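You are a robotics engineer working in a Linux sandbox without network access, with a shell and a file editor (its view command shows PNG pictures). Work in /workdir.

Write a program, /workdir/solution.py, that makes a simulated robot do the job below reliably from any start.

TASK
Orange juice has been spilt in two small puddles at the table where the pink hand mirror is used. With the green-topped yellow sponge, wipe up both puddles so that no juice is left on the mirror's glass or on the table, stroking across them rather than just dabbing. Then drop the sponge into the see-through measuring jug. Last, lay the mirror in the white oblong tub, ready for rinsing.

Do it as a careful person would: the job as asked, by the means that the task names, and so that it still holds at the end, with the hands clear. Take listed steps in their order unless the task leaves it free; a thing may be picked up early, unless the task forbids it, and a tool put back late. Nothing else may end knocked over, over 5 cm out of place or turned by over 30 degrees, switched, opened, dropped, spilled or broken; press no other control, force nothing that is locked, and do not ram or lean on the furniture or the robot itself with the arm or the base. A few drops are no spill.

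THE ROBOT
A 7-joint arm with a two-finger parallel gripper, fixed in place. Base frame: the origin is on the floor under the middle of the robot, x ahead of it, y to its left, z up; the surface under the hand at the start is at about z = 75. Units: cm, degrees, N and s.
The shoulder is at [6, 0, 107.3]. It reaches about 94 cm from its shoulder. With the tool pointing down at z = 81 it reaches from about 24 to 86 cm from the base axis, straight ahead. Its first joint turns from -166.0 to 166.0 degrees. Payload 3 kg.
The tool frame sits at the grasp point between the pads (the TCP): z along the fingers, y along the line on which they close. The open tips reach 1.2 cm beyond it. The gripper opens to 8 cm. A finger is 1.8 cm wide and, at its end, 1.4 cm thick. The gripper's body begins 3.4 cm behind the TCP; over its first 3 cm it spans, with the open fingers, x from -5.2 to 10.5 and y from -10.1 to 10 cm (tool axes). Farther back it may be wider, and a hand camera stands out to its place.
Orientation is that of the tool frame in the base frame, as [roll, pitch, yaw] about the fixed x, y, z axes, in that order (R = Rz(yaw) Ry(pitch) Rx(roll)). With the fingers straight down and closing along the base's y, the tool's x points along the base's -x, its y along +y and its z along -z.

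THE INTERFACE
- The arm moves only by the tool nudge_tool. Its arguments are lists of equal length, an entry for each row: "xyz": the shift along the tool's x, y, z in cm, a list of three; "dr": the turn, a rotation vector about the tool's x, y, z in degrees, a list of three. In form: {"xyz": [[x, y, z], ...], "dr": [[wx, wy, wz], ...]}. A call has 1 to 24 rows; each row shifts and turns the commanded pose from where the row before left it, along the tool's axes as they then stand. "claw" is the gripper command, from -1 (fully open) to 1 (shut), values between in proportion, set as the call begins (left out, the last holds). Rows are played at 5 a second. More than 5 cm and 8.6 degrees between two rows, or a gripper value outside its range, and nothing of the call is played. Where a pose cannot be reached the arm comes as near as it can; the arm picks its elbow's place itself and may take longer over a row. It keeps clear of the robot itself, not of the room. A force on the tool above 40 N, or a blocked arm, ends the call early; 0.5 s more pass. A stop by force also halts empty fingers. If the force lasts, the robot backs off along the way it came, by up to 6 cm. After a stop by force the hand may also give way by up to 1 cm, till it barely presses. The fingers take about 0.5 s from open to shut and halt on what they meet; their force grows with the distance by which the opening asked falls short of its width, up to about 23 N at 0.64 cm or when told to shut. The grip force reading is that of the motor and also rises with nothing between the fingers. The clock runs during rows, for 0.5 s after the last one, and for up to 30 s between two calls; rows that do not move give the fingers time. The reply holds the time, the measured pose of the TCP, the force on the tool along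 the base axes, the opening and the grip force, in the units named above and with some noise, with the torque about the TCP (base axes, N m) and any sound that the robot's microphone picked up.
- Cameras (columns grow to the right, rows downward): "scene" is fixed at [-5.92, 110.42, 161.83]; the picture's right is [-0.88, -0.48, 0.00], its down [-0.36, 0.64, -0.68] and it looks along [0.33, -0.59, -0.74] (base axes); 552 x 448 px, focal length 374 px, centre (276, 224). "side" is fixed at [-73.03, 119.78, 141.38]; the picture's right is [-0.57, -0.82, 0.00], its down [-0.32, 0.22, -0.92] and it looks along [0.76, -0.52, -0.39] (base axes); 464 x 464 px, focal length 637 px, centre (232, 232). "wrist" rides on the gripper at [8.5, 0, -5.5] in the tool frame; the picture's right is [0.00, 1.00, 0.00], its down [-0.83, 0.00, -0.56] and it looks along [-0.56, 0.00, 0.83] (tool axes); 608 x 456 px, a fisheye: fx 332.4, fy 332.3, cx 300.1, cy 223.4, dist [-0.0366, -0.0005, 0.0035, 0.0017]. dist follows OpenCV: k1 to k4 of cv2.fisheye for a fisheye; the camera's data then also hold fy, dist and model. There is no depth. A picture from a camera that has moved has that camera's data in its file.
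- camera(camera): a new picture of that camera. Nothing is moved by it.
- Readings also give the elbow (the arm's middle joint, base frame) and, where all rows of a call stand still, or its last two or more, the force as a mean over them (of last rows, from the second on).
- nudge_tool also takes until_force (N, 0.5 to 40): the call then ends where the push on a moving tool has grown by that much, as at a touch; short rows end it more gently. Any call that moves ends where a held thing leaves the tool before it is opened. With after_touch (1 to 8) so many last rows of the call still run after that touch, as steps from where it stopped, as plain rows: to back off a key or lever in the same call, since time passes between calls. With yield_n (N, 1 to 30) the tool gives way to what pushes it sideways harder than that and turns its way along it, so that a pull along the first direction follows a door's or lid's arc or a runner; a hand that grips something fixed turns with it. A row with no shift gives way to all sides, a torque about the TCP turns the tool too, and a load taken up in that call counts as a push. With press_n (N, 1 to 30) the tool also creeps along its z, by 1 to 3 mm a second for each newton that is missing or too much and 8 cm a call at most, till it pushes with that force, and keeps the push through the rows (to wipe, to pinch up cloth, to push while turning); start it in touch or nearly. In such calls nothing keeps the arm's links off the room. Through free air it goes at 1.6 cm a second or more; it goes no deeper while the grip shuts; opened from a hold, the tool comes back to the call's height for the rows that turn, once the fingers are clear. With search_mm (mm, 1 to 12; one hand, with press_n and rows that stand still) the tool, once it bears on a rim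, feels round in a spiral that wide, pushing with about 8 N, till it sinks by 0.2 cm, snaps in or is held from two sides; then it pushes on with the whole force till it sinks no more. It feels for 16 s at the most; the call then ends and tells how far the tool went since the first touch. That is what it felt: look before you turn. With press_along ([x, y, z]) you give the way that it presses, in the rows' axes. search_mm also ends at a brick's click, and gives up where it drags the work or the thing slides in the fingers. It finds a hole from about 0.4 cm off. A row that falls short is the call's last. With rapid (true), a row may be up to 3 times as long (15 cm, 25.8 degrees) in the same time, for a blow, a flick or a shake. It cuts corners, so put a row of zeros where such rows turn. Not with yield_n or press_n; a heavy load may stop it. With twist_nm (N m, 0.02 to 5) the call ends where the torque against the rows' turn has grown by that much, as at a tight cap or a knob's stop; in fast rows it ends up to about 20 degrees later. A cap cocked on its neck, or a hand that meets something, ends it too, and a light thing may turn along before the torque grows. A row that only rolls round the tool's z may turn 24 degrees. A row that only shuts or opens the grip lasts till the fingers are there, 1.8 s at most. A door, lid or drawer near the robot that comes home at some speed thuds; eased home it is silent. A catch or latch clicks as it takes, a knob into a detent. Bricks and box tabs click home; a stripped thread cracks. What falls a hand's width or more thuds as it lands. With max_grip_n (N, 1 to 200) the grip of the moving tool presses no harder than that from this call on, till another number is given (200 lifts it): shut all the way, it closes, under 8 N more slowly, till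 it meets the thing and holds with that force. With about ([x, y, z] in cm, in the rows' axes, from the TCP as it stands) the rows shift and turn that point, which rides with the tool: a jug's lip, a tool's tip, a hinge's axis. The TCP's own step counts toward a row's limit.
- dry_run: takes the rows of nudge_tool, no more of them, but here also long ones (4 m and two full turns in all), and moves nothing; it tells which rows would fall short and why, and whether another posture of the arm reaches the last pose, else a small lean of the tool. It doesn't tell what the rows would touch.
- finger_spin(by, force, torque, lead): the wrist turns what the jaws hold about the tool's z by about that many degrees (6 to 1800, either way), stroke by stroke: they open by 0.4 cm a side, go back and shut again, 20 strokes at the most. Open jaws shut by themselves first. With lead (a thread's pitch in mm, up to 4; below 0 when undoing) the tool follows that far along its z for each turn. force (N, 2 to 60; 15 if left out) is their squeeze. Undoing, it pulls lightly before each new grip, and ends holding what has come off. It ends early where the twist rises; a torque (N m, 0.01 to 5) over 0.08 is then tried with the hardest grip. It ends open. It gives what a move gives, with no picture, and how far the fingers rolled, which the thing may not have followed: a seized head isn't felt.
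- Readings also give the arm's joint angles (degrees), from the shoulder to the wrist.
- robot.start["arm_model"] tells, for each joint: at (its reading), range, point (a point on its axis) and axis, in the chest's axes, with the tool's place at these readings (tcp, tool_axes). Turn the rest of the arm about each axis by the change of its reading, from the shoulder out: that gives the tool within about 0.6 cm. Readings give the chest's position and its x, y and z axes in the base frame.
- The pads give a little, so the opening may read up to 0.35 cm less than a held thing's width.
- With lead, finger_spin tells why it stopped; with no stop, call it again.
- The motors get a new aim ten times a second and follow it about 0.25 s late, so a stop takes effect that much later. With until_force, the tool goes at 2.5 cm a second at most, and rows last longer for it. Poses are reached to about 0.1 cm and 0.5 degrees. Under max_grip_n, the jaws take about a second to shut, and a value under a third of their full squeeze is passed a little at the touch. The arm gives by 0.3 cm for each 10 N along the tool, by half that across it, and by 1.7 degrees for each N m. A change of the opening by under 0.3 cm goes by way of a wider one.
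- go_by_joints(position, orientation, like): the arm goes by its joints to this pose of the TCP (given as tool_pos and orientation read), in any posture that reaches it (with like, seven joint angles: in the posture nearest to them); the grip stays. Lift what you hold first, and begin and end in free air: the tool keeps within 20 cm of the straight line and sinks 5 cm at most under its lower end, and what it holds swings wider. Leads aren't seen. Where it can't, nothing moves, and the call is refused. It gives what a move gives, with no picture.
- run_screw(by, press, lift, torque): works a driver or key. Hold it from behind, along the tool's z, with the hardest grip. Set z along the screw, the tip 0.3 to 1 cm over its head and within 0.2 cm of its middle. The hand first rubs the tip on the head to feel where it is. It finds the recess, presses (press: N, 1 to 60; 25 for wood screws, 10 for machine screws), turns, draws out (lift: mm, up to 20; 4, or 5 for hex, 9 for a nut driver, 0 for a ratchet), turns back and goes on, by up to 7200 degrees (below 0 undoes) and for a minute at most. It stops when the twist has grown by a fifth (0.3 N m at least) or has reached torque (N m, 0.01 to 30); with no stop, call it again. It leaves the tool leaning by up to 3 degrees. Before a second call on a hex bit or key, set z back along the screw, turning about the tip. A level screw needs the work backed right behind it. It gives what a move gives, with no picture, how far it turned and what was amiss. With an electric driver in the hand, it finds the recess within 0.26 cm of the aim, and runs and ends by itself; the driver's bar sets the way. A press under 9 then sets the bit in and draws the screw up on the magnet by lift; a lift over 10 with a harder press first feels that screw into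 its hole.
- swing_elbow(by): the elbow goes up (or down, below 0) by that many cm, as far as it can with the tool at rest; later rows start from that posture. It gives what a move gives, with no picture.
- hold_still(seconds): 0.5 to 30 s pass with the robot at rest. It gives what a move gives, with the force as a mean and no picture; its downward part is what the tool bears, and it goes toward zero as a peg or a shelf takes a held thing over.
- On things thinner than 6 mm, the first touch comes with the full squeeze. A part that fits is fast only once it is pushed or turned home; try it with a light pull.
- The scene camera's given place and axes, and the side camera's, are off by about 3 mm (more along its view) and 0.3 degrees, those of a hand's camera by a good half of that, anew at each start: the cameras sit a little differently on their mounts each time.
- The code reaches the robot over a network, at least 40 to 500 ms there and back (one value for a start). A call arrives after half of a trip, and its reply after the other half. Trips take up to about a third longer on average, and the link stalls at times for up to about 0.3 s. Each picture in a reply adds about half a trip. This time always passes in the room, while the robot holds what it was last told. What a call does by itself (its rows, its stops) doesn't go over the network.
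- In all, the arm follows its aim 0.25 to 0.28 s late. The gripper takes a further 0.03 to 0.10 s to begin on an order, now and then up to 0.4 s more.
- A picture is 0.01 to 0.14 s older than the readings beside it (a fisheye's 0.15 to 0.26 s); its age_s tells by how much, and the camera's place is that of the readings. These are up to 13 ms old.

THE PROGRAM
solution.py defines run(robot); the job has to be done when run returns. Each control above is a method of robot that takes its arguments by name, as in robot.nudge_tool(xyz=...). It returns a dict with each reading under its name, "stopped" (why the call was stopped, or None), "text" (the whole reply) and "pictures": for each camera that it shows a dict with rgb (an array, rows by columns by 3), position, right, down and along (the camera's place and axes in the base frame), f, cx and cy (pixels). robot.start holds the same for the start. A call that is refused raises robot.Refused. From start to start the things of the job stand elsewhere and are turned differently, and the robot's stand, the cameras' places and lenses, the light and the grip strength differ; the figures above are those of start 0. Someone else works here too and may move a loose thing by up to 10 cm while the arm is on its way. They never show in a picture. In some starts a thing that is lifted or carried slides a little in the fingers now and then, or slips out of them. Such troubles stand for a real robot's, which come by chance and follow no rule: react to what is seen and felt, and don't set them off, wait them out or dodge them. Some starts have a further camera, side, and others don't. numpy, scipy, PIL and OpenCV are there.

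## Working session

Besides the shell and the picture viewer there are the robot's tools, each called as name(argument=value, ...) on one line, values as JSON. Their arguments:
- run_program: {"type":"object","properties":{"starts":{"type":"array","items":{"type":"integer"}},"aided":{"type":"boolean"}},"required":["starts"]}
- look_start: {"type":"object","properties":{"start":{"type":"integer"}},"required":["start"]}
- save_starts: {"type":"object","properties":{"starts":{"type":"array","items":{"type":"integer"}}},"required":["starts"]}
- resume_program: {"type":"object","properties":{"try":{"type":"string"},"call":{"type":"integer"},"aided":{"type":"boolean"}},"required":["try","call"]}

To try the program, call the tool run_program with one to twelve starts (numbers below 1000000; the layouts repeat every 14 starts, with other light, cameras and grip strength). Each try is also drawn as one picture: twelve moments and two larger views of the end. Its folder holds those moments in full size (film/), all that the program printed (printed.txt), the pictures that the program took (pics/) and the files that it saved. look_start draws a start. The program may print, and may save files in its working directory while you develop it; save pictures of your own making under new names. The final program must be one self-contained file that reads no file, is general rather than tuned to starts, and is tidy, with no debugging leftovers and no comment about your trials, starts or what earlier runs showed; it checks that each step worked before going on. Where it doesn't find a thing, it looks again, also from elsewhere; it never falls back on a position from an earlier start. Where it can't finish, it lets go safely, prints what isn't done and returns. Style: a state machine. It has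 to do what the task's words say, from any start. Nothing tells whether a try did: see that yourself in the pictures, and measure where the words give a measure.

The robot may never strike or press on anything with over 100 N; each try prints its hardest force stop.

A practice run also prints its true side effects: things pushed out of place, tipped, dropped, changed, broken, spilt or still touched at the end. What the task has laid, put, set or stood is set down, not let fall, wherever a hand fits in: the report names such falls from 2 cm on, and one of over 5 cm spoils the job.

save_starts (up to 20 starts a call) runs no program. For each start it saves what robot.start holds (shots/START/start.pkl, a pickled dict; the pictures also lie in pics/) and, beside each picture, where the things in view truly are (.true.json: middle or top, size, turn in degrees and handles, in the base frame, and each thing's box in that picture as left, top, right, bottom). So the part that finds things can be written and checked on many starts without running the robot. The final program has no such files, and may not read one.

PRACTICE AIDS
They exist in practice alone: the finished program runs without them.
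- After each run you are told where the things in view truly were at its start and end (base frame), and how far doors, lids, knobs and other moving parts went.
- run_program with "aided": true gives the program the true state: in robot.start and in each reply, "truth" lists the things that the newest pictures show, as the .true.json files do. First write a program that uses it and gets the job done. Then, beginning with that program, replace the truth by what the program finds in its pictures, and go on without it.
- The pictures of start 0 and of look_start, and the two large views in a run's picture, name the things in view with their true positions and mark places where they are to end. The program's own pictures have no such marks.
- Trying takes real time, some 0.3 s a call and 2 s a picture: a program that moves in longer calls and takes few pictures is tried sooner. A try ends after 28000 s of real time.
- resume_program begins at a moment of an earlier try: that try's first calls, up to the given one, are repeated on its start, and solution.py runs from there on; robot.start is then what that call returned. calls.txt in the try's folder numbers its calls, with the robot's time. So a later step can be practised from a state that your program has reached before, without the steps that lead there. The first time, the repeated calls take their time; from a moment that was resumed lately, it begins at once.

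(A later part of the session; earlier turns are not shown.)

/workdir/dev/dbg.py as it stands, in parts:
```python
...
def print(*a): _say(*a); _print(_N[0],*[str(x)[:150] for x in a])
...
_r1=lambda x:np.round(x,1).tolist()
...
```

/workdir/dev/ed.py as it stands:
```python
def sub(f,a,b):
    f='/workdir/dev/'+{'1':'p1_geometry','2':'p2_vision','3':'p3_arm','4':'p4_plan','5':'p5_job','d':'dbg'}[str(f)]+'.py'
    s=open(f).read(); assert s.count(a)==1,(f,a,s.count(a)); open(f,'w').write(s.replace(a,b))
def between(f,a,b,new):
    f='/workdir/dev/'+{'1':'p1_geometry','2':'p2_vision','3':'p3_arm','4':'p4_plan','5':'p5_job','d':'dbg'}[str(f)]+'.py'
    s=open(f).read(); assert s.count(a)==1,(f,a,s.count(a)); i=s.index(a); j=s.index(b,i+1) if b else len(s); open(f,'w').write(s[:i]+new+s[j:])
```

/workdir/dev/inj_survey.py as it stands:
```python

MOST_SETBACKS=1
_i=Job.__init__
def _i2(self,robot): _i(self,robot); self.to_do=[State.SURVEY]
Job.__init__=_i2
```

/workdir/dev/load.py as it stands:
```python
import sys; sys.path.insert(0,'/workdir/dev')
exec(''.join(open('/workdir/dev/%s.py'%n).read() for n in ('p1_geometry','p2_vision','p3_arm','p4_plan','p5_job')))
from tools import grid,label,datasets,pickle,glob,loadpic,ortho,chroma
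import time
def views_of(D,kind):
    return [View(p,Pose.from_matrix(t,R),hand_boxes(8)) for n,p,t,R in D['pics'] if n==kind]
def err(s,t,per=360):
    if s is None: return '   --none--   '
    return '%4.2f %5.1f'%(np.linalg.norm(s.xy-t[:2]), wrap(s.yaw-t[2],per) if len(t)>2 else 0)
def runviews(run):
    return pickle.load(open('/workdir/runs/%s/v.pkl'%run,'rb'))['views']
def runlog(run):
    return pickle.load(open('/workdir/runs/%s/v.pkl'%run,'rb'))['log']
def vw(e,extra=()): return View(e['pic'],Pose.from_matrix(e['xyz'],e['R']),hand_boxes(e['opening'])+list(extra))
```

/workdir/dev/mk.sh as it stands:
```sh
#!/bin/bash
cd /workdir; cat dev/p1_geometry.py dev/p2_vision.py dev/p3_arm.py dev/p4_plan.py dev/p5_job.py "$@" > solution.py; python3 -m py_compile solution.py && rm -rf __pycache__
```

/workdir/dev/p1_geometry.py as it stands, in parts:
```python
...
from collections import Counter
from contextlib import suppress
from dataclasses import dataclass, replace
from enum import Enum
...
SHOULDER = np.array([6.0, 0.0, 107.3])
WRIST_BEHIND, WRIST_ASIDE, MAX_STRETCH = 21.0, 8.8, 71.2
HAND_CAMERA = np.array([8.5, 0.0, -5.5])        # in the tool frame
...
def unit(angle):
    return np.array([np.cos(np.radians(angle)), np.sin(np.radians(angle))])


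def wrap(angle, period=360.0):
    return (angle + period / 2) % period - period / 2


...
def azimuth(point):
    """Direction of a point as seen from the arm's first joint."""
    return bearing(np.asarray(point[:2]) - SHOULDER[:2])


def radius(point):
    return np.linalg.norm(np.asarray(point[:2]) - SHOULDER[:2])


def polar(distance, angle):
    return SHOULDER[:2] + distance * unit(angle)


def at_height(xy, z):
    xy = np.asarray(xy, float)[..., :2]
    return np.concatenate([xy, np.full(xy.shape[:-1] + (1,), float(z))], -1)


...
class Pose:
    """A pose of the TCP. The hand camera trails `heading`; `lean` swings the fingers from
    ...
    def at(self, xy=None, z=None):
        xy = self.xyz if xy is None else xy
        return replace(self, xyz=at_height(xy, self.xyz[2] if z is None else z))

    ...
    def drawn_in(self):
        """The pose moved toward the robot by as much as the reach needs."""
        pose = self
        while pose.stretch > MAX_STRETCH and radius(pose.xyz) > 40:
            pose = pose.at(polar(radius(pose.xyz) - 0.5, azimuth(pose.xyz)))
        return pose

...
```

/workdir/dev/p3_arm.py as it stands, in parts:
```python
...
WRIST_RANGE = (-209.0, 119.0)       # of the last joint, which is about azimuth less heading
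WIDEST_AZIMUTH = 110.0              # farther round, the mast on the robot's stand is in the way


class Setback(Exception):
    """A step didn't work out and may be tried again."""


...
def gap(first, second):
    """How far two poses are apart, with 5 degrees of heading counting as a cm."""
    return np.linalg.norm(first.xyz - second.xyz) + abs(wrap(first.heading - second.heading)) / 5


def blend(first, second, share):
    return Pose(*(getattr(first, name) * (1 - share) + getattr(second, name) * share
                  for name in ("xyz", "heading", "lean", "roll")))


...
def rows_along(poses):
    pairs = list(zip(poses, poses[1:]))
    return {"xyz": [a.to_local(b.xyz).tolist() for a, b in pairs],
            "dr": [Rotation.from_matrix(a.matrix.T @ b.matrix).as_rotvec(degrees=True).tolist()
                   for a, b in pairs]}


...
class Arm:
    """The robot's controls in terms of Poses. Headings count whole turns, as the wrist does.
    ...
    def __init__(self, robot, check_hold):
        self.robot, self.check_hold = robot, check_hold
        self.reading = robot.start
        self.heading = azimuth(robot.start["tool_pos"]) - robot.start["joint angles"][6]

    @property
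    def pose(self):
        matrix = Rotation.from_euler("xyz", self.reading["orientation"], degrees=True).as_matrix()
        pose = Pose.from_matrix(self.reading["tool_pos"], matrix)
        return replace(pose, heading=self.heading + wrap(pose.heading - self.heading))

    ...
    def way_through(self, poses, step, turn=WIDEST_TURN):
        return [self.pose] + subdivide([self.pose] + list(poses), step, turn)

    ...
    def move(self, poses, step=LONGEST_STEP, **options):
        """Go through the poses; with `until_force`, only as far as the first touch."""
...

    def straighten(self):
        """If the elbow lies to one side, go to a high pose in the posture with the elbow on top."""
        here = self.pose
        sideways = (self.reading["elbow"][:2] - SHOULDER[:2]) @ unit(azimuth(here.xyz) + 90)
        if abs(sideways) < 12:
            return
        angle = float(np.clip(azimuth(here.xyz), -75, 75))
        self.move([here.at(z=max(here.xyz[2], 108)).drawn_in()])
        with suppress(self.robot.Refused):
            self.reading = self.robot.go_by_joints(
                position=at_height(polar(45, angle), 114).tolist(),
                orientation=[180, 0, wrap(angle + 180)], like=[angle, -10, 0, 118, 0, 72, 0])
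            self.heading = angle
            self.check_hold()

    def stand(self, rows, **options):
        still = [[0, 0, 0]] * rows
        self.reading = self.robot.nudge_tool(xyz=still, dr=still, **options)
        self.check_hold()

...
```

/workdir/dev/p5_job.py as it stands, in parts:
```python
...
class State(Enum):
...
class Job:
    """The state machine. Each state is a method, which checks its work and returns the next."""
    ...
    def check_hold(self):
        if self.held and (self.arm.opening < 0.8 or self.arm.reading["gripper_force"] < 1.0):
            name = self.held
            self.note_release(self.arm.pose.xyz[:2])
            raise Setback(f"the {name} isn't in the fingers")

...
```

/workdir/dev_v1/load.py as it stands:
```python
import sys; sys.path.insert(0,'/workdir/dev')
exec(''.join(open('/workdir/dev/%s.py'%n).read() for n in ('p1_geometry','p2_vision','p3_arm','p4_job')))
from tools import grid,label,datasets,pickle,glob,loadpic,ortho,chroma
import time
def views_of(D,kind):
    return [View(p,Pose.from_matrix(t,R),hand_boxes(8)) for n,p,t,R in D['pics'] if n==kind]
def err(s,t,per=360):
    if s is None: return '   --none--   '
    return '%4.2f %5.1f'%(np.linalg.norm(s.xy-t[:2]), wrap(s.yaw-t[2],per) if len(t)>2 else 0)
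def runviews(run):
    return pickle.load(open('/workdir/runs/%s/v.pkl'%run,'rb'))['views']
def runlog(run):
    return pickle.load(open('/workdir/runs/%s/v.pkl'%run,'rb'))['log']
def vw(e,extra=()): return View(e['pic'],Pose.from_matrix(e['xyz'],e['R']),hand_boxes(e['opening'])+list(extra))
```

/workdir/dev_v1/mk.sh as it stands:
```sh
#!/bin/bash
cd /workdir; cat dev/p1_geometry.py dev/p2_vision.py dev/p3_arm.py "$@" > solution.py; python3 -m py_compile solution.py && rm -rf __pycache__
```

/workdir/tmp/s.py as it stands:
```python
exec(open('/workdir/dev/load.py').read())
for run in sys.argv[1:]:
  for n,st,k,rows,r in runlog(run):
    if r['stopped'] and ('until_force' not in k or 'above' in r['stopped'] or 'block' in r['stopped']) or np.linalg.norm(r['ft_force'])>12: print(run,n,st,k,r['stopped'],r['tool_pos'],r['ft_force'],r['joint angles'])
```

View /workdir/tmp/a.png

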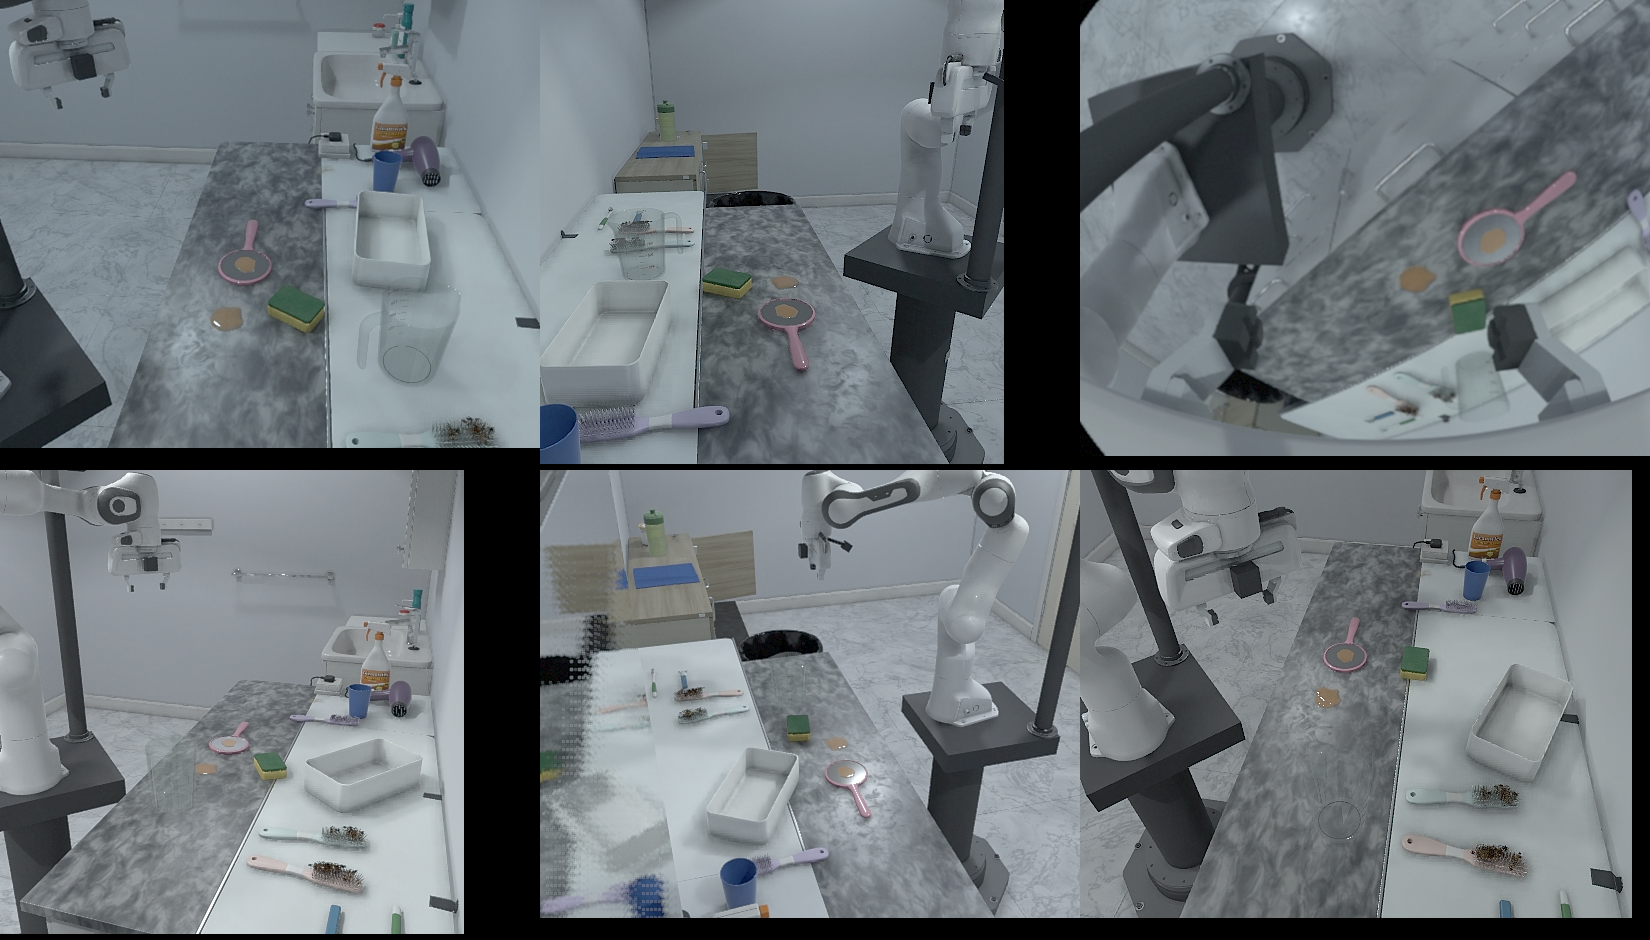

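```bash
cd /workdir; python3 - <<'E'
import pickle, numpy as np
for s in (14,21,11,7):
    m=pickle.load(open('shots/%d/start.pkl'%s,'rb'))['arm_model']
    print(s,m['at']); print(np.array(m['point'])[2:]+[0,0,107.3]); print(m['axis'][4])
E
```

```text
14 [35.31, -59.2, 60.07, 130.41, 48.09, 89.72, 76.68]
[[-16.15 -15.69 123.48]
 [-18.56  -8.64 127.01]
 [-15.63  30.17 132.31]
 [-15.63  30.17 132.31]
 [-13.59  38.72 121.6 ]]
[0.2317, 0.9728, -0.0056]
21 [81.85, -32.61, 18.76, 129.54, 10.08, 81.82, 96.34]
[[  3.59 -16.86 133.92]
 [  1.89  -9.97 138.13]
 [ -3.88  28.8  140.69]
 [ -3.88  28.8  140.69]
 [ -4.86  37.54 129.98]]
[-0.1097, 0.9837, -0.1428]
11 [69.22, -33.4, 28.04, 137.58, 15.68, 73.22, 88.57]
[[ -0.17 -16.27 133.68]
 [ -1.64  -9.21 137.69]
 [ -2.89  29.9  134.21]
 [ -2.89  29.9  134.21]
 [ -2.67  38.69 123.51]]
[0.024, 0.9572, -0.2886]
7 [63.63, -32.2, 25.41, 131.09, 13.49, 78.86, 82.88]
[[ -1.48 -15.09 134.04]
 [ -1.85  -7.87 138.01]
 [  1.1   31.3  138.46]
 [  1.1   31.3  138.46]
 [  2.19  40.03 127.76]]
[0.1216, 0.9736, -0.1933]
```

```bash
cd /workdir; cat > tmp/x.py <<'E'

def run(robot):
    arm=Arm(robot,lambda:None); h=arm.pose
    print(h.heading)
    def dry(name,poses):
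        way=arm.way_through(poses,20,45)
        try: print(name,len(way)-1,robot.dry_run(**rows_along(way))['text'][:170])
        except robot.Refused as e: print(name,'refused',e)
    P=lambda x,y,z,hd=0,l=0,r=0:Pose(np.array([x,y,z],float),hd,l,r)
    for z in (130,140,148):
        dry('up%d'%z,[h.at(z=z)])
        dry('over%d'%z,[h.at(z=z),P(25,25,z),P(35,30,114)])
    for hd in (0,90,140):
        dry('back%d'%hd,[P(-30,35,116,hd/2),P(-38,15,120,hd),P(-33,-8,125,hd)])
    for hd in (90,140):
        dry('lean%d'%hd,[P(-25,42,125,hd,30),P(-30,35,150,hd,70),P(-20,25,175,hd,120)])
E
dev/mk.sh tmp/x.py
```

```text
(no output)
```

run_program(starts=[14], aided=true)

```text
start 14: the program ran to its end; ended at 2 s after 11 calls; force stops 0; side effects: none; picture: runs/027_start14/film.png
truly, at the start (base frame, cm): sponge middle [26.4, 56.1, 76.6]; measuring jug middle [47.3, 61.1, 82.2], turned -111.0 degrees; hand mirror middle [5.0, 61.5, 75.6], turned -45.0 degrees; soaking tub top [25.3, 85.4, 75.3], turned 129.0 degrees
truly, at the end (base frame, cm): sponge middle [26.4, 56.1, 76.6]; measuring jug middle [47.3, 61.1, 82.2], turned -111.0 degrees; hand mirror middle [5.0, 61.5, 75.6], turned -45.0 degrees; soaking tub top [25.3, 85.4, 75.3], turned 129.0 degrees
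-0.09999999999999432
up130 1 would fall short: row 1 (row 1: the arm would meet the robot's body; short by 5.0 cm and 0.0 degrees; no clear posture reaches the last pose from here; it does with the t
over130 5 would fall short: row 1, 2, 3, 4, 5 (row 1: the arm would meet the robot's body; short by 5.0 cm and 0.0 degrees; another posture of the arm reaches the last pose)
up140 2 would fall short: row 1, 2 (row 1: the arm would meet the robot's body; short by 0.7 cm and 0.0 degrees; no clear posture reaches the last pose from here; it does with th
over140 7 would fall short: row 1, 2, 3, 4, 5, 6, 7 (row 1: the arm would meet the robot's body; short by 0.7 cm and 0.0 degrees; another posture of the arm reaches the last pose)
up148 2 would fall short: row 1, 2 (row 1: the arm would meet the robot's body; short by 4.8 cm and 0.0 degrees; no clear posture reaches the last pose from here)
over148 7 would fall short: row 1, 2, 3, 4, 5, 6, 7 (row 1: the arm would meet the robot's body; short by 4.8 cm and 0.0 degrees; another posture of the arm reaches the last pose)
back0 5 every row is in reach
back90 5 every row is in reach
back140 6 every row is in reach
lean90 7 would fall short: row 5, 6, 7 (row 5: the arm would meet the robot's body; short by 9.8 cm and 14.0 degrees; no clear posture reaches the last pose from here; it does wit
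lean140 8 would fall short: row 5, 6, 7, 8 (row 5: the arm would meet the robot's body; short by 10.5 cm and 15.0 degrees; no clear posture reaches the last pose from here; it does
```

```bash
cd /workdir; cat > tmp/x.py <<'E'

def run(robot):
    arm=Arm(robot,lambda:None); h=arm.pose
    def dry(name,poses):
        way=arm.way_through(poses,15,45)
        try: print(name,len(way)-1,robot.dry_run(**rows_along(way))['text'][:150])
        except robot.Refused as e: print(name,'refused',e)
    P=lambda x,y,z,hd=0,l=0,r=0:Pose(np.array([x,y,z],float),hd,l,r)
    for hd in (0,90):
      for z in (135,147):
        for y in (-15,-5,3):
          dry('in%d %d %d'%(hd,z,y),[P(-30,35,116,hd/2),P(-38,15,120,hd),P(-30,-8,z-5,hd),P(-5,y,z,hd),P(20,y,z,hd/2),P(45,y,118,0)])
    arm.move([P(-30,35,116,45),P(-38,15,120,90),P(-33,-8,125,90)])
    print(arm.reading['joint angles'],arm.reading['elbow'])
    def tr(angle,r,z,like,head=None):
        head=angle if head is None else head
        try:
            arm.reading=robot.go_by_joints(position=at_height(polar(r,angle),z).tolist(),orientation=[180,0,float(wrap(head+180))],**({'like':like} if like else {}))
            print('ok',angle,r,z,like,arm.reading['joint angles'],arm.reading['elbow'],arm.reading['stopped'],arm.reading['t']); return True
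        except robot.Refused as e: print('refused',angle,r,z,like and 1,str(e)[:250])
    for a,r,z in ((45,45,114),(0,45,114),(0,35,135),(-45,45,120),(-90,45,120),(-130,45,120)):
        if tr(a,r,z,[a,-10,0,118,0,72,0]): return
E
dev/mk.sh tmp/x.py
```

```text
(no output)
```

run_program(starts=[14], aided=true)

```text
start 14: the program ran to its end; ended at 11 s after 14 calls; force stops 0; side effects: none; picture: runs/028_start14/film.png
truly, at the start (base frame, cm): sponge middle [26.4, 56.1, 76.6]; measuring jug middle [47.3, 61.1, 82.2], turned -111.0 degrees; hand mirror middle [5.0, 61.5, 75.6], turned -45.0 degrees; soaking tub top [25.3, 85.4, 75.3], turned 129.0 degrees
truly, at the end (base frame, cm): sponge middle [26.4, 56.1, 76.6]; measuring jug middle [47.3, 61.1, 82.2], turned -111.0 degrees; hand mirror middle [5.0, 61.5, 75.6], turned -45.0 degrees; soaking tub top [25.3, 85.4, 75.3], turned 129.0 degrees
in0 135 -15 13 every row is in reach
in0 135 -5 13 every row is in reach
in0 135 3 13 every row is in reach
in0 147 -15 14 every row is in reach
in0 147 -5 14 every row is in reach
in0 147 3 14 would fall short: row 9, 10, 11, 12, 13, 14 (row 9: the arm would meet the robot's body; short by 8.9 cm and 0.0 degrees; another posture of the arm r
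in90 135 -15 13 every row is in reach
in90 135 -5 13 every row is in reach
in90 135 3 13 every row is in reach
in90 147 -15 14 every row is in reach
in90 147 -5 14 every row is in reach
in90 147 3 14 every row is in reach
[95.7, -69.5, 45.6, 114.8, 48.4, 116.8, 52.2] [2.99, -27.99, 123.56]
ok 45 45 114 [45, -10, 0, 118, 0, 72, 0] [38.5, -19.5, 5.9, 129.1, 2.0, 70.2, -1.7] [3.07, -1.02, 139.6] None 11.3
```

```bash
cd /workdir; python3 - <<'E'
exec(open('/workdir/dev/ed.py').read())
between(3,'''    def straighten(self):''','''    def stand(self, rows''','''    def go_ahead(self):
        """Go by the joints to a high pose ahead, with the elbow on top. Tells if there is a way."""
        try:
            self.reading = self.robot.go_by_joints(
                position=at_height(polar(45, 45), 114).tolist(), orientation=[180, 0, -135],
                like=[45, -10, 0, 118, 0, 72, 0])
        except self.robot.Refused:
            return False
        self.heading = 45
        self.check_hold()
        return True

    def straighten(self):
        """Bring the elbow on top, if it lies far to one side. A forearm that is hooked behind the
        mast is first drawn back round that."""
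        here = self.pose
        if abs((self.reading["elbow"][:2] - SHOULDER[:2]) @ unit(azimuth(here.xyz) + 90)) < 12:
            return
        self.move([here.at(z=max(here.xyz[2], 108)).drawn_in()])
        if not self.go_ahead() and self.reading["elbow"][0] < MAST[0] + 8:
            self.move([Pose(at_height(MAST + 24 * unit(angle), 120), angle / 2)
                       for angle in (130, 180, 230)])
            self.go_ahead()

''')
sub(1,"from contextlib import suppress\n","")
sub(1,"WRIST_BEHIND, WRIST_ASIDE,","MAST = np.array([-15.0, 17.0])                  # on the robot's stand\nWRIST_BEHIND, WRIST_ASIDE,")
sub(3,"the mast on the robot's stand is in the way","the mast is in the way")
E
dev/mk.sh dev/dbg.py dev/inj_survey.py
```

```text
(no output)
```

save_starts(starts=[42,45,46,49,51,53,54,55,56,59,60,63,65,67,68,69,70,73,74,77])

```text
shots/42: start.pkl, pics/000_scene.true.json, pics/000_wrist.true.json, pics/000_side.true.json
shots/45: start.pkl, pics/000_scene.true.json, pics/000_wrist.true.json, pics/000_side.true.json
shots/46: start.pkl, pics/000_scene.true.json, pics/000_wrist.true.json, pics/000_side.true.json
shots/49: start.pkl, pics/000_scene.true.json, pics/000_wrist.true.json, pics/000_side.true.json
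shots/51: start.pkl, pics/000_scene.true.json, pics/000_wrist.true.json, pics/000_side.true.json
shots/53: start.pkl, pics/000_scene.true.json, pics/000_wrist.true.json, pics/000_side.true.json
shots/54: start.pkl, pics/000_scene.true.json, pics/000_wrist.true.json, pics/000_side.true.json
shots/55: start.pkl, pics/000_scene.true.json, pics/000_wrist.true.json, pics/000_side.true.json
shots/56: start.pkl, pics/000_scene.true.json, pics/000_wrist.true.json, pics/000_side.true.json
shots/59: start.pkl, pics/000_scene.true.json, pics/000_wrist.true.json, pics/000_side.true.json
shots/60: start.pkl, pics/000_scene.true.json, pics/000_wrist.true.json, pics/000_side.true.json
shots/63: start.pkl, pics/000_scene.true.json, pics/000_wrist.true.json, pics/000_side.true.json
shots/65: start.pkl, pics/000_scene.true.json, pics/000_wrist.true.json, pics/000_side.true.json
shots/67: start.pkl, pics/000_scene.true.json, pics/000_wrist.true.json, pics/000_side.true.json
shots/68: start.pkl, pics/000_scene.true.json, pics/000_wrist.true.json, pics/000_side.true.json
shots/69: start.pkl, pics/000_scene.true.json, pics/000_wrist.true.json, pics/000_side.true.json
shots/70: start.pkl, pics/000_scene.true.json, pics/000_wrist.true.json, pics/000_side.true.json
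shots/73: start.pkl, pics/000_scene.true.json, pics/000_wrist.true.json, pics/000_side.true.json
shots/74: start.pkl, pics/000_scene.true.json, pics/000_wrist.true.json, pics/000_side.true.json
shots/77: start.pkl, pics/000_scene.true.json, pics/000_wrist.true.json, pics/000_side.true.json
```

save_starts(starts=[35,37,39,40,41,79,81,82,83,84,87,88,91,93,95,96,97,98,101,102])

```text
shots/35: start.pkl, pics/000_scene.true.json, pics/000_wrist.true.json, pics/000_side.true.json
shots/37: start.pkl, pics/000_scene.true.json, pics/000_wrist.true.json, pics/000_side.true.json
shots/39: start.pkl, pics/000_scene.true.json, pics/000_wrist.true.json, pics/000_side.true.json
shots/40: start.pkl, pics/000_scene.true.json, pics/000_wrist.true.json, pics/000_side.true.json
shots/41: start.pkl, pics/000_scene.true.json, pics/000_wrist.true.json, pics/000_side.true.json
shots/79: start.pkl, pics/000_scene.true.json, pics/000_wrist.true.json, pics/000_side.true.json
shots/81: start.pkl, pics/000_scene.true.json, pics/000_wrist.true.json, pics/000_side.true.json
shots/82: start.pkl, pics/000_scene.true.json, pics/000_wrist.true.json, pics/000_side.true.json
shots/83: start.pkl, pics/000_scene.true.json, pics/000_wrist.true.json, pics/000_side.true.json
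shots/84: start.pkl, pics/000_scene.true.json, pics/000_wrist.true.json, pics/000_side.true.json
shots/87: start.pkl, pics/000_scene.true.json, pics/000_wrist.true.json, pics/000_side.true.json
shots/88: start.pkl, pics/000_scene.true.json, pics/000_wrist.true.json, pics/000_side.true.json
shots/91: start.pkl, pics/000_scene.true.json, pics/000_wrist.true.json, pics/000_side.true.json
shots/93: start.pkl, pics/000_scene.true.json, pics/000_wrist.true.json, pics/000_side.true.json
shots/95: start.pkl, pics/000_scene.true.json, pics/000_wrist.true.json, pics/000_side.true.json
shots/96: start.pkl, pics/000_scene.true.json, pics/000_wrist.true.json, pics/000_side.true.json
shots/97: start.pkl, pics/000_scene.true.json, pics/000_wrist.true.json, pics/000_side.true.json
shots/98: start.pkl, pics/000_scene.true.json, pics/000_wrist.true.json, pics/000_side.true.json
shots/101: start.pkl, pics/000_scene.true.json, pics/000_wrist.true.json, pics/000_side.true.json
shots/102: start.pkl, pics/000_scene.true.json, pics/000_wrist.true.json, pics/000_side.true.json
```

```bash
cd /workdir; export OMP_NUM_THREADS=1; python3 - <<'E'
exec(open('/workdir/dev/load.py').read())
import os
def off(r): return ((np.array(r['elbow'][:2])-SHOULDER[:2])@unit(azimuth(r['tool_pos'])+90))
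R=[]
for s in sorted(map(int,os.listdir('shots'))):
    d=pickle.load(open('shots/%d/start.pkl'%s,'rb')); R.append((round(azimuth(d['tool_pos'])),s,round(off(d)),round(radius(d['tool_pos'])),d['elbow']))
for r in sorted(R)[-12:]+sorted(R)[:2]: print(r)
print(len(R))
E
```

```text
(94, 45, 4, 52, [1.28, 3.83, 139.67])
(95, 7, 9, 40, [-1.82, -7.77, 138.08])
(97, 81, 5, 51, [0.86, 2.53, 139.23])
(97, 95, 12, 51, [-6.79, 3.49, 137.1])
(99, 84, 10, 45, [-3.83, -3.31, 138.3])
(103, 11, 10, 40, [-1.72, -9.11, 137.79])
(106, 21, 7, 39, [1.81, -10.02, 138.09])
(106, 63, 6, 50, [-0.33, 0.74, 139.31])
(108, 56, 6, 44, [1.39, -4.92, 139.42])
(110, 65, 4, 52, [1.12, 3.23, 139.64])
(116, 96, 24, 43, [-17.08, -8.41, 128.6])
(117, 14, 26, 43, [-18.7, -8.72, 126.67])
(-32, 15, -3, 43, [0.51, -0.54, 139.38])
(-30, 2, -1, 43, [1.79, 1.49, 139.56])
74
```

run_program(starts=[14,96,95,65,84,56], aided=true)

```text
start 14: the program ran to its end; ended at 79 s after 60 calls; force stops 0; side effects: none; picture: runs/031_start14/film.png
truly, at the start (base frame, cm): sponge middle [26.4, 56.1, 76.6]; measuring jug middle [47.3, 61.1, 82.2], turned -111.0 degrees; hand mirror middle [5.0, 61.5, 75.6], turned -45.0 degrees; soaking tub top [25.3, 85.4, 75.3], turned 129.0 degrees
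truly, at the end (base frame, cm): sponge middle [26.4, 56.1, 76.6]; measuring jug middle [47.3, 61.1, 82.2], turned -111.0 degrees; hand mirror middle [5.0, 61.5, 75.6], turned -45.0 degrees; soaking tub top [25.3, 85.4, 75.3], turned 129.0 degrees
60 The job is done.

start 96: the program ran to its end; ended at 30 s after 28 calls; force stops 0; side effects: none; picture: runs/031_start96/film.png
truly, at the start (base frame, cm): sponge middle [32.2, 60.2, 76.6]; measuring jug middle [32.6, 30.0, 82.2], turned 43.0 degrees; hand mirror middle [4.3, 63.0, 75.6], turned 40.0 degrees
truly, at the end (base frame, cm): sponge middle [32.2, 60.2, 76.6]; measuring jug middle [32.6, 30.0, 82.2], turned 43.0 degrees; hand mirror middle [4.3, 63.0, 75.6], turned 40.0 degrees; soaking tub top [41.4, 82.0, 75.3], turned -136.0 degrees
28 The job is done.

start 95: the program ran to its end; ended at 7 s after 9 calls; force stops 0; side effects: none; picture: runs/031_start95/film.png
truly, at the start (base frame, cm): sponge middle [35.9, 68.0, 76.6]; measuring jug middle [41.9, 15.4, 82.2], turned -163.0 degrees; hand mirror middle [12.0, 54.4, 75.6], turned -45.0 degrees; soaking tub top [52.2, 55.0, 75.3], turned 62.0 degrees
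truly, at the end (base frame, cm): sponge middle [35.9, 68.0, 76.6]; measuring jug middle [41.9, 15.4, 82.2], turned -163.0 degrees; hand mirror middle [12.0, 54.4, 75.6], turned -45.0 degrees; soaking tub top [52.2, 55.0, 75.3], turned 62.0 degrees
8 Setback in finding the things: the hand can't get a view.
9 Not done: finding the things.

start 65: the program ran to its end; ended at 24 s after 25 calls; force stops 0; side effects: none; picture: runs/031_start65/film.png
truly, at the start (base frame, cm): sponge middle [26.1, 66.4, 76.6]; measuring jug middle [50.8, 27.1, 82.2], turned 108.0 degrees; hand mirror middle [8.5, 58.0, 75.6], turned -45.0 degrees; soaking tub top [55.9, 71.3, 75.3], turned 112.0 degrees
truly, at the end (base frame, cm): sponge middle [26.1, 66.4, 76.6]; measuring jug middle [50.8, 27.1, 82.2], turned 108.0 degrees; hand mirror middle [8.5, 58.0, 75.6], turned -45.0 degrees; soaking tub top [55.9, 71.3, 75.3], turned 112.0 degrees
25 The job is done.

start 84: the program ran to its end; ended at 23 s after 25 calls; force stops 0; side effects: none; picture: runs/031_start84/film.png
truly, at the start (base frame, cm): sponge middle [26.4, 56.2, 76.6]; measuring jug middle [47.3, 61.1, 82.2], turned -111.0 degrees; hand mirror middle [4.9, 61.5, 75.6], turned -45.0 degrees; soaking tub top [25.3, 85.4, 75.3], turned 129.0 degrees
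truly, at the end (base frame, cm): sponge middle [26.4, 56.2, 76.6]; measuring jug middle [47.3, 61.1, 82.2], turned -111.0 degrees; hand mirror middle [4.9, 61.5, 75.6], turned -45.0 degrees; soaking tub top [25.3, 85.4, 75.3], turned 129.0 degrees
25 The job is done.

start 56: the program ran to its end; ended at 32 s after 25 calls; force stops 0; side effects: none; picture: runs/031_start56/film.png
truly, at the start (base frame, cm): sponge middle [26.4, 56.2, 76.6]; measuring jug middle [47.3, 61.1, 82.2], turned -111.0 degrees; hand mirror middle [4.9, 61.5, 75.6], turned -45.0 degrees; soaking tub top [25.3, 85.4, 75.3], turned 129.0 degrees
truly, at the end (base frame, cm): sponge middle [26.4, 56.2, 76.6]; measuring jug middle [47.3, 61.1, 82.2], turned -111.0 degrees; hand mirror middle [4.9, 61.5, 75.6], turned -45.0 degrees; soaking tub top [25.3, 85.4, 75.3], turned 129.0 degrees
25 The job is done.
```

```bash
cd /workdir; for d in runs/029*; do echo $d; grep "posture\|found\|dry" $d/log.txt | cut -c1-230; done
```

```text
runs/029*
grep: runs/029*/log.txt: No such file or directory
```

```bash
cd /workdir; for d in runs/031*; do echo $d; grep "posture\|found\|dry" $d/log.txt | cut -c1-250; done; python3 - <<'E'
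exec(open('/workdir/dev/load.py').read())
for run in ('031_start95','031_start14'):
    print(run)
    for n,st,k,rows,r in runlog(run)[:4]: print(n,rows,r['tool_pos'],r['orientation'],r['joint angles'],r['elbow'])
d=pickle.load(open('shots/95/start.pkl','rb')); print(d['tool_pos'],d['joint angles'],np.array(d['arm_model']['point'])[2:5]+[0,0,107.3],d['arm_model']['axis'][4])
E
```

```text
runs/031_start14
   3    posture [39.2, -19.5, 5.1, 129.2, 2.0, 70.3, -1.6]
  60    found {'sponge': ([26.6, 55.8], 15), 'mirror': ([5.3, 61.2], 315), 'jug': ([47.8, 61.7], 0), 'puddle': ([19.0, 45.4], 0), 'tub': ([25.6, 85.1], 129)}
runs/031_start56
   0    posture [79.1, -23.5, 25.3, 129.6, 10.3, 72.1, 99.3]
  25    found {'sponge': ([26.4, 55.6], 15), 'mirror': ([5.1, 61.1], 315), 'jug': ([47.6, 61.6], 0), 'tub': ([25.3, 84.7], 130), 'puddle': ([18.7, 45.4], 0)}
runs/031_start65
   0    posture [60.3, -9.8, 45.2, 105.1, 7.0, 81.9, 104.1]
  25    found {'sponge': ([26.1, 66.5], 133), 'mirror': ([8.6, 58.2], 315), 'jug': ([51.3, 25.7], 0), 'tub': ([56.2, 71.6], 112), 'puddle': ([21.9, 42.2], 0)}
runs/031_start84
   0    posture [50.7, -26.5, 41.6, 129.4, 18.1, 71.9, 83.3]
  25    found {'sponge': ([26.4, 55.6], 15), 'mirror': ([5.1, 61.0], 315), 'jug': ([47.6, 61.4], 0), 'tub': ([25.1, 84.6], 128), 'puddle': ([18.6, 45.3], 0)}
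runs/031_start95
   1    posture [19.9, -26.5, 64.6, 110.7, 24.0, 82.1, 78.4]
   3    dry would fall short: row 1, 2, 3 (row 1: the arm would meet the robot's body; short by 4.3 cm and 35.0 degrees; another posture of the arm reaches the last pose)
   4    dry would fall short: row 1, 2, 3 (row 1: the arm would meet the robot's body; short by 4.4 cm and 36.0 degrees; another posture of the arm reaches the last pose)
   5    dry would fall short: row 1, 2, 3 (row 1: the arm would meet the robot's body; short by 4.2 cm and 29.0 degrees; another posture of the arm reaches the last pose)
   6    dry would fall short: row 1, 2, 3 (row 1: the arm would meet the robot's body; short by 4.9 cm and 36.0 degrees; another posture of the arm reaches the last pose)
   7    dry would fall short: row 3 (row 3: the arm would meet the robot's body; short by 1.8 cm and 11.0 degrees; another posture of the arm reaches the last pose)
   8    dry would fall short: row 1, 2, 3 (row 1: the arm would meet the robot's body; short by 5.8 cm and 36.0 degrees; another posture of the arm reaches the last pose)
   9    posture [19.9, -26.5, 64.6, 110.7, 24.0, 82.1, 78.4]
runs/031_start96
   3    posture [39.7, -19.6, 4.7, 129.1, 1.7, 70.4, -1.7]
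  28    found {'sponge': ([32.1, 60.0], 128), 'mirror': ([4.5, 63.0], 40), 'jug': ([31.5, 29.0], 0), 'tub': ([41.8, 81.8], 44), 'puddle': ([18.3, 45.5], 0)}
031_start95
031_start14
2 19 [-30.24, -1.46, 120.23] [-179.9, 0.0, -65.1] [100.3, -68.8, 45.3, 128.5, 43.7, 106.8, 20.8] [5.19, -27.99, 123.86]
6 8 [53.09, 8.2, 111.68] [-179.9, -14.8, -170.1] [21.0, -4.6, -10.8, 114.7, -0.8, 84.7, 0.7] [11.7, 0.36, 139.76]
10 4 [47.59, 23.78, 111.62] [179.7, -14.9, -150.0] [29.9, -4.4, -0.2, 114.6, 0.2, 84.6, -0.3] [10.55, 2.97, 139.35]
14 4 [36.46, 36.63, 111.43] [-179.9, -15.4, -130.1] [39.3, -4.5, 10.6, 114.9, 0.7, 84.9, -0.3] [9.58, 4.6, 139.39]
[-0.7, 50.91, 118.66] [19.8, -26.6, 64.8, 110.6, 24.1, 82.2, 78.6] [[ -7.3   -4.78 135.56]
 [ -6.88   3.31 137.13]
 [ -2.44  42.27 139.36]] [0.1963, 0.971, -0.1361]
```

```bash
cd /workdir; cat > tmp/x.py <<'E'

def run(robot):
    arm=Arm(robot,lambda:None); h=arm.pose
    def dry(name,poses,st=15):
        way=arm.way_through(poses,st,45)
        try: print(name,len(way)-1,robot.dry_run(**rows_along(way))['text'][:130])
        except robot.Refused as e: print(name,'refused',e)
    for name,d in (('x',[8,0,0]),('-x',[-5,0,0]),('y',[0,8,0]),('-y',[0,-8,0]),('z',[0,0,8]),('-z',[0,0,-8]),('xx',[35,-15,-5])):
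        dry(name,[replace(h,xyz=h.xyz+d)],4)
    dry('h',[replace(h,heading=h.heading+45)]); dry('l',[replace(h,lean=-15)])
    try: robot.go_by_joints(position=at_height(polar(45, 45), 114).tolist(), orientation=[180, 0, -135],like=[45, -10, 0, 118, 0, 72, 0]); print('went'); return
    except robot.Refused as e: print(e)
    arm.reading=robot.swing_elbow(by=10); print(arm.reading['joint angles'],arm.reading['elbow'],arm.reading['text'][-200:])
    print(arm.go_ahead(),arm.reading['joint angles'])
E
dev/mk.sh tmp/x.py; cat runs/031_start95/calls.txt | head -4
```

```text
1 1.2 s go_by_joints
2 1.8 s camera
3 3.5 s dry_run
4 3.9 s dry_run
```

run_program(starts=[95], aided=true)

```text
start 95: the program ran to its end; ended at 6 s after 10 calls; force stops 0; side effects: none; picture: runs/032_start95/film.png
truly, at the start (base frame, cm): sponge middle [35.9, 68.0, 76.6]; measuring jug middle [41.9, 15.4, 82.2], turned -163.0 degrees; hand mirror middle [12.0, 54.4, 75.6], turned -45.0 degrees; soaking tub top [52.2, 55.0, 75.3], turned 62.0 degrees
truly, at the end (base frame, cm): sponge middle [35.9, 68.0, 76.6]; measuring jug middle [41.9, 15.4, 82.2], turned -163.0 degrees; hand mirror middle [12.0, 54.4, 75.6], turned -45.0 degrees; soaking tub top [52.2, 55.0, 75.3], turned 62.0 degrees
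x 2 would fall short: row 1 (row 1: the arm would meet the robot's body; short by 3.5 cm and 0.0 degrees; another posture of the arm r
-x 2 would fall short: row 1, 2 (row 1: the arm would meet the robot's body; short by 2.4 cm and 0.0 degrees; another posture of the ar
y 2 would fall short: row 1, 2 (row 1: the arm would meet the robot's body; short by 3.9 cm and 0.0 degrees; another posture of the ar
-y 2 would fall short: row 1, 2 (row 1: the arm would meet the robot's body; short by 0.8 cm and 0.0 degrees; another posture of the ar
z 2 would fall short: row 1, 2 (row 1: the arm would meet the robot's body; short by 3.8 cm and 0.0 degrees; another posture of the ar
-z 2 would fall short: row 1 (row 1: the arm would meet the robot's body; short by 3.7 cm and 0.0 degrees; another posture of the arm r
xx 10 every row is in reach
h 1 would fall short: row 1 (row 1: the arm would meet the robot's body; short by 0.0 cm and 44.0 degrees; another posture of the arm 
l 1 would fall short: row 1 (row 1: the arm would meet the robot's body; short by 0.0 cm and 15.0 degrees; another posture of the arm 
went
```

```bash
cd /workdir; cat runs/032_start95/calls.txt | tail -1; cat > tmp/x.py <<'E'

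def run(robot):
    arm=Arm(robot,lambda:None); h=arm.pose
    def go():
        try:
            r=robot.go_by_joints(position=at_height(polar(45, 45), 114).tolist(), orientation=[180, 0, -135],like=[45, -10, 0, 118, 0, 72, 0]); print(r['stopped'],r['joint angles'],r['tool_pos'],r['text'][-150:])
        except robot.Refused as e: print(e)
    go()
    arm.reading=robot.swing_elbow(by=10); print(arm.reading['joint angles'],arm.reading['elbow'],arm.reading['text'][-100:])
    go()
E
dev/mk.sh tmp/x.py
```

```text
10 5.9 s go_by_joints
```

run_program(starts=[95], aided=true)

```text
start 95: the program ran to its end; ended at 4 s after 3 calls; force stops 0; side effects: none; picture: runs/033_start95/film.png
truly, at the start (base frame, cm): sponge middle [35.9, 68.0, 76.6]; measuring jug middle [41.9, 15.4, 82.2], turned -163.0 degrees; hand mirror middle [12.0, 54.4, 75.6], turned -45.0 degrees; soaking tub top [52.2, 55.0, 75.3], turned 62.0 degrees
truly, at the end (base frame, cm): sponge middle [35.9, 68.0, 76.6]; measuring jug middle [41.9, 15.4, 82.2], turned -163.0 degrees; hand mirror middle [12.0, 54.4, 75.6], turned -45.0 degrees; soaking tub top [52.2, 55.0, 75.3], turned 62.0 degrees
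the arm was blocked (arm near the robot's body); the commanded pose is now the measured one [19.8, -26.6, 64.7, 110.6, 24.1, 82.2, 78.5] [-0.62, 50.9, 118.67]  -0.0001], [0.0001, 0.0001, 1.0]]
stops so far: 1
stopped: the arm was blocked (arm near the robot's body); the commanded pose is now the measured one
[19.8, -26.5, 64.8, 110.6, 24.1, 82.2, 78.5] [-6.79, 3.49, 137.1] -0.02, 0.02, 107.31]
chest axes: [[1.0, 0.0, 0.0], [0.0, 1.0, 0.0], [0.0, 0.0, 1.0]]
stops so far: 1
the arm was blocked (arm near the robot's body); the commanded pose is now the measured one [20.3, -29.3, 58.1, 114.0, 14.4, 84.3, 69.2] [7.65, 47.61, 119.32]  -0.0007], [0.0001, 0.0007, 1.0]]
stops so far: 2
stopped: the arm was blocked (arm near the robot's body); the commanded pose is now the measured one
```

```bash
cd /workdir; python3 - <<'E'
exec(open('/workdir/dev/ed.py').read())
between(3,'''    def go_ahead(self):''','''    def stand(self, rows''','''    def straighten(self):
        """Go home, with the elbow on top, if the arm is near the mast or lies far to one side."""
        here = self.pose
        sideways = (self.reading["elbow"][:2] - SHOULDER[:2]) @ unit(azimuth(here.xyz) + 90)
        if azimuth(here.xyz) < 85 and abs(sideways) < 12:
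            return
        self.move([here.at(z=max(here.xyz[2], 108)).drawn_in()])
        for _ in range(4):
            try:
                self.start_from(self.robot.go_by_joints(**HOME_BY_JOINTS))
                self.check_hold()
                way = [blend(self.pose, HOME, 0.4)]     # rows get away where the joints are blocked
            except self.robot.Refused:
                way = ROUND_THE_MAST if azimuth(self.pose.xyz) > 100 else [HOME]
            if gap(self.pose, HOME) < 2:
                return
            with suppress(Setback):
                self.move(way)

''')
sub(3,'''        self.reading = robot.start
        self.heading = azimuth(robot.start["tool_pos"]) - robot.start["joint angles"][6]
''','''        self.start_from(robot.start)

    def start_from(self, reading):
        self.reading = reading
        self.heading = azimuth(reading["tool_pos"]) - reading["joint angles"][6]
''')
sub(3,'''

class Setback(Exception):''','''HOME = Pose(at_height(polar(45, 45), 114), 45)
HOME_BY_JOINTS = {"position": HOME.xyz.tolist(), "orientation": [180, 0, HOME.heading - 180],
                  "like": [45, -10, 0, 118, 0, 72, 0]}
# Frees a forearm that is hooked behind the mast.
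ROUND_THE_MAST = [Pose(at_height(MAST + 24 * unit(way), 120), way / 2) for way in (130, 180, 230)]


class Setback(Exception):''')
sub(1,"from dataclasses","from contextlib import suppress\nfrom dataclasses")
E
dev/mk.sh dev/dbg.py dev/inj_survey.py
```

```text
(no output)
```

run_program(starts=[95,96,63,81], aided=true)

```text
start 95: the program ran to its end; ended at 39 s after 28 calls; force stops 0; side effects: none; picture: runs/034_start95/film.png
truly, at the start (base frame, cm): sponge middle [35.9, 68.0, 76.6]; measuring jug middle [41.9, 15.4, 82.2], turned -163.0 degrees; hand mirror middle [12.0, 54.4, 75.6], turned -45.0 degrees; soaking tub top [52.2, 55.0, 75.3], turned 62.0 degrees
truly, at the end (base frame, cm): sponge middle [35.9, 68.0, 76.6]; measuring jug middle [41.9, 15.4, 82.2], turned -163.0 degrees; hand mirror middle [12.0, 54.4, 75.6], turned -45.0 degrees; soaking tub top [52.2, 55.0, 75.3], turned 62.0 degrees
28 The job is done.

start 96: the program ran to its end; ended at 31 s after 28 calls; force stops 0; side effects: none; picture: runs/034_start96/film.png
truly, at the start (base frame, cm): sponge middle [32.2, 60.2, 76.6]; measuring jug middle [32.6, 30.0, 82.2], turned 43.0 degrees; hand mirror middle [4.3, 63.0, 75.6], turned 40.0 degrees
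truly, at the end (base frame, cm): sponge middle [32.2, 60.2, 76.6]; measuring jug middle [32.6, 30.0, 82.2], turned 43.0 degrees; hand mirror middle [4.3, 63.0, 75.6], turned 40.0 degrees; soaking tub top [41.4, 82.0, 75.3], turned -136.0 degrees
28 The job is done.

start 63: the program ran to its end; ended at 22 s after 26 calls; force stops 0; side effects: none; picture: runs/034_start63/film.png
truly, at the start (base frame, cm): sponge middle [31.4, 56.3, 76.6]; measuring jug middle [32.8, 28.9, 82.2], turned 151.0 degrees; hand mirror middle [8.5, 58.0, 75.6], turned -45.0 degrees; soaking tub top [49.0, 72.2, 75.3], turned -85.0 degrees
truly, at the end (base frame, cm): sponge middle [31.4, 56.3, 76.6]; measuring jug middle [32.8, 28.9, 82.2], turned 151.0 degrees; hand mirror middle [8.5, 58.0, 75.6], turned -45.0 degrees; soaking tub top [49.0, 72.2, 75.3], turned -85.0 degrees
26 The job is done.

start 81: the program ran to its end; ended at 21 s after 26 calls; force stops 0; side effects: none; picture: runs/034_start81/film.png
truly, at the start (base frame, cm): sponge middle [35.8, 68.0, 76.6]; measuring jug middle [41.9, 15.4, 82.2], turned -163.0 degrees; hand mirror middle [12.0, 54.4, 75.6], turned -45.0 degrees; soaking tub top [52.2, 55.0, 75.3], turned 62.0 degrees
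truly, at the end (base frame, cm): sponge middle [35.8, 68.0, 76.6]; measuring jug middle [41.9, 15.4, 82.2], turned -163.0 degrees; hand mirror middle [12.0, 54.4, 75.6], turned -45.0 degrees; soaking tub top [52.2, 55.0, 75.3], turned 62.0 degrees
26 The job is done.
```

```bash
cd /workdir; for s in 95 96 63 81; do d=$(ls -d runs/*_start$s | tail -1); echo $d; grep "posture\|found\|dry\|call" $d/log.txt | cut -c1-250; head -5 $d/calls.txt | tr '\n' ';'; done
```

```text
runs/034_start95
   3    posture [38.7, -19.5, 5.6, 129.1, 2.0, 70.3, -1.8]
  28    found {'sponge': ([35.7, 67.8], 39), 'mirror': ([12.0, 54.3], 315), 'jug': ([43.2, 15.9], 0), 'tub': ([52.0, 55.0], 62), 'puddle': ([25.2, 38.4], 0)}
1 1.1 s go_by_joints;2 2.9 s nudge_tool;3 5.2 s go_by_joints;4 5.8 s camera;5 7.1 s dry_run;runs/034_start96
   3    posture [40.3, -19.4, 4.2, 129.1, 1.6, 70.4, -1.2]
  28    found {'sponge': ([32.1, 60.0], 128), 'mirror': ([4.5, 63.0], 40), 'jug': ([31.5, 29.0], 0), 'tub': ([41.8, 81.7], 44), 'puddle': ([18.3, 45.4], 0)}
1 5.4 s nudge_tool;2 9.9 s go_by_joints;3 10.0 s camera;4 10.7 s dry_run;5 12.9 s nudge_tool;runs/034_start63
   1    posture [41.0, -19.5, 3.6, 129.0, 1.3, 70.5, -1.0]
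  26    found {'sponge': ([31.4, 56.0], 165), 'mirror': ([8.6, 57.8], 315), 'jug': ([34.2, 28.0], 0), 'tub': ([49.4, 72.2], 94), 'puddle': ([22.2, 41.9], 0)}
1 3.1 s go_by_joints;2 3.1 s camera;3 3.9 s dry_run;4 6.1 s nudge_tool;5 7.2 s hold_still;runs/034_start81
   1    posture [37.6, -19.7, 6.4, 129.2, 2.6, 70.2, -2.3]
  26    found {'sponge': ([35.9, 67.8], 39), 'mirror': ([12.1, 54.3], 315), 'jug': ([43.2, 15.8], 0), 'tub': ([51.9, 54.9], 62), 'puddle': ([25.3, 38.4], 0)}
1 2.9 s go_by_joints;2 3.0 s camera;3 3.7 s dry_run;4 5.9 s nudge_tool;5 7.0 s hold_still;
```

```bash
cd /workdir; cat > dev/inj_drag.py <<'E'

# ---- test overlay: no wiping; one forced drag; then a forced give-up with something in hand
_init=Job.__init__
def _init2(self,robot):
    _init(self,robot); self.to_do=[State.SURVEY,State.LAY_MIRROR]; self.dragged=0
    if robot.start['tool_pos'][1]>35: self.to_do=[State.SURVEY,State.WIPE_GLASS]
Job.__init__=_init2
_cm=Job.check_mirror
def _cm2(self):
    r=_cm(self); m=self.at['mirror']; print('mirror',_r1(m.xy),round(m.yaw))
    if self.dragged<2:
        self.dragged+=1; return State.DRAG_MIRROR
    return r
Job.check_mirror=_cm2
def _fail(self): raise Setback('forced')
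Job.lay_mirror=_fail; Job.wipe_glass=_fail
MOST_SETBACKS=2
E
dev/mk.sh dev/dbg.py dev/inj_drag.py
```

```text
(no output)
```

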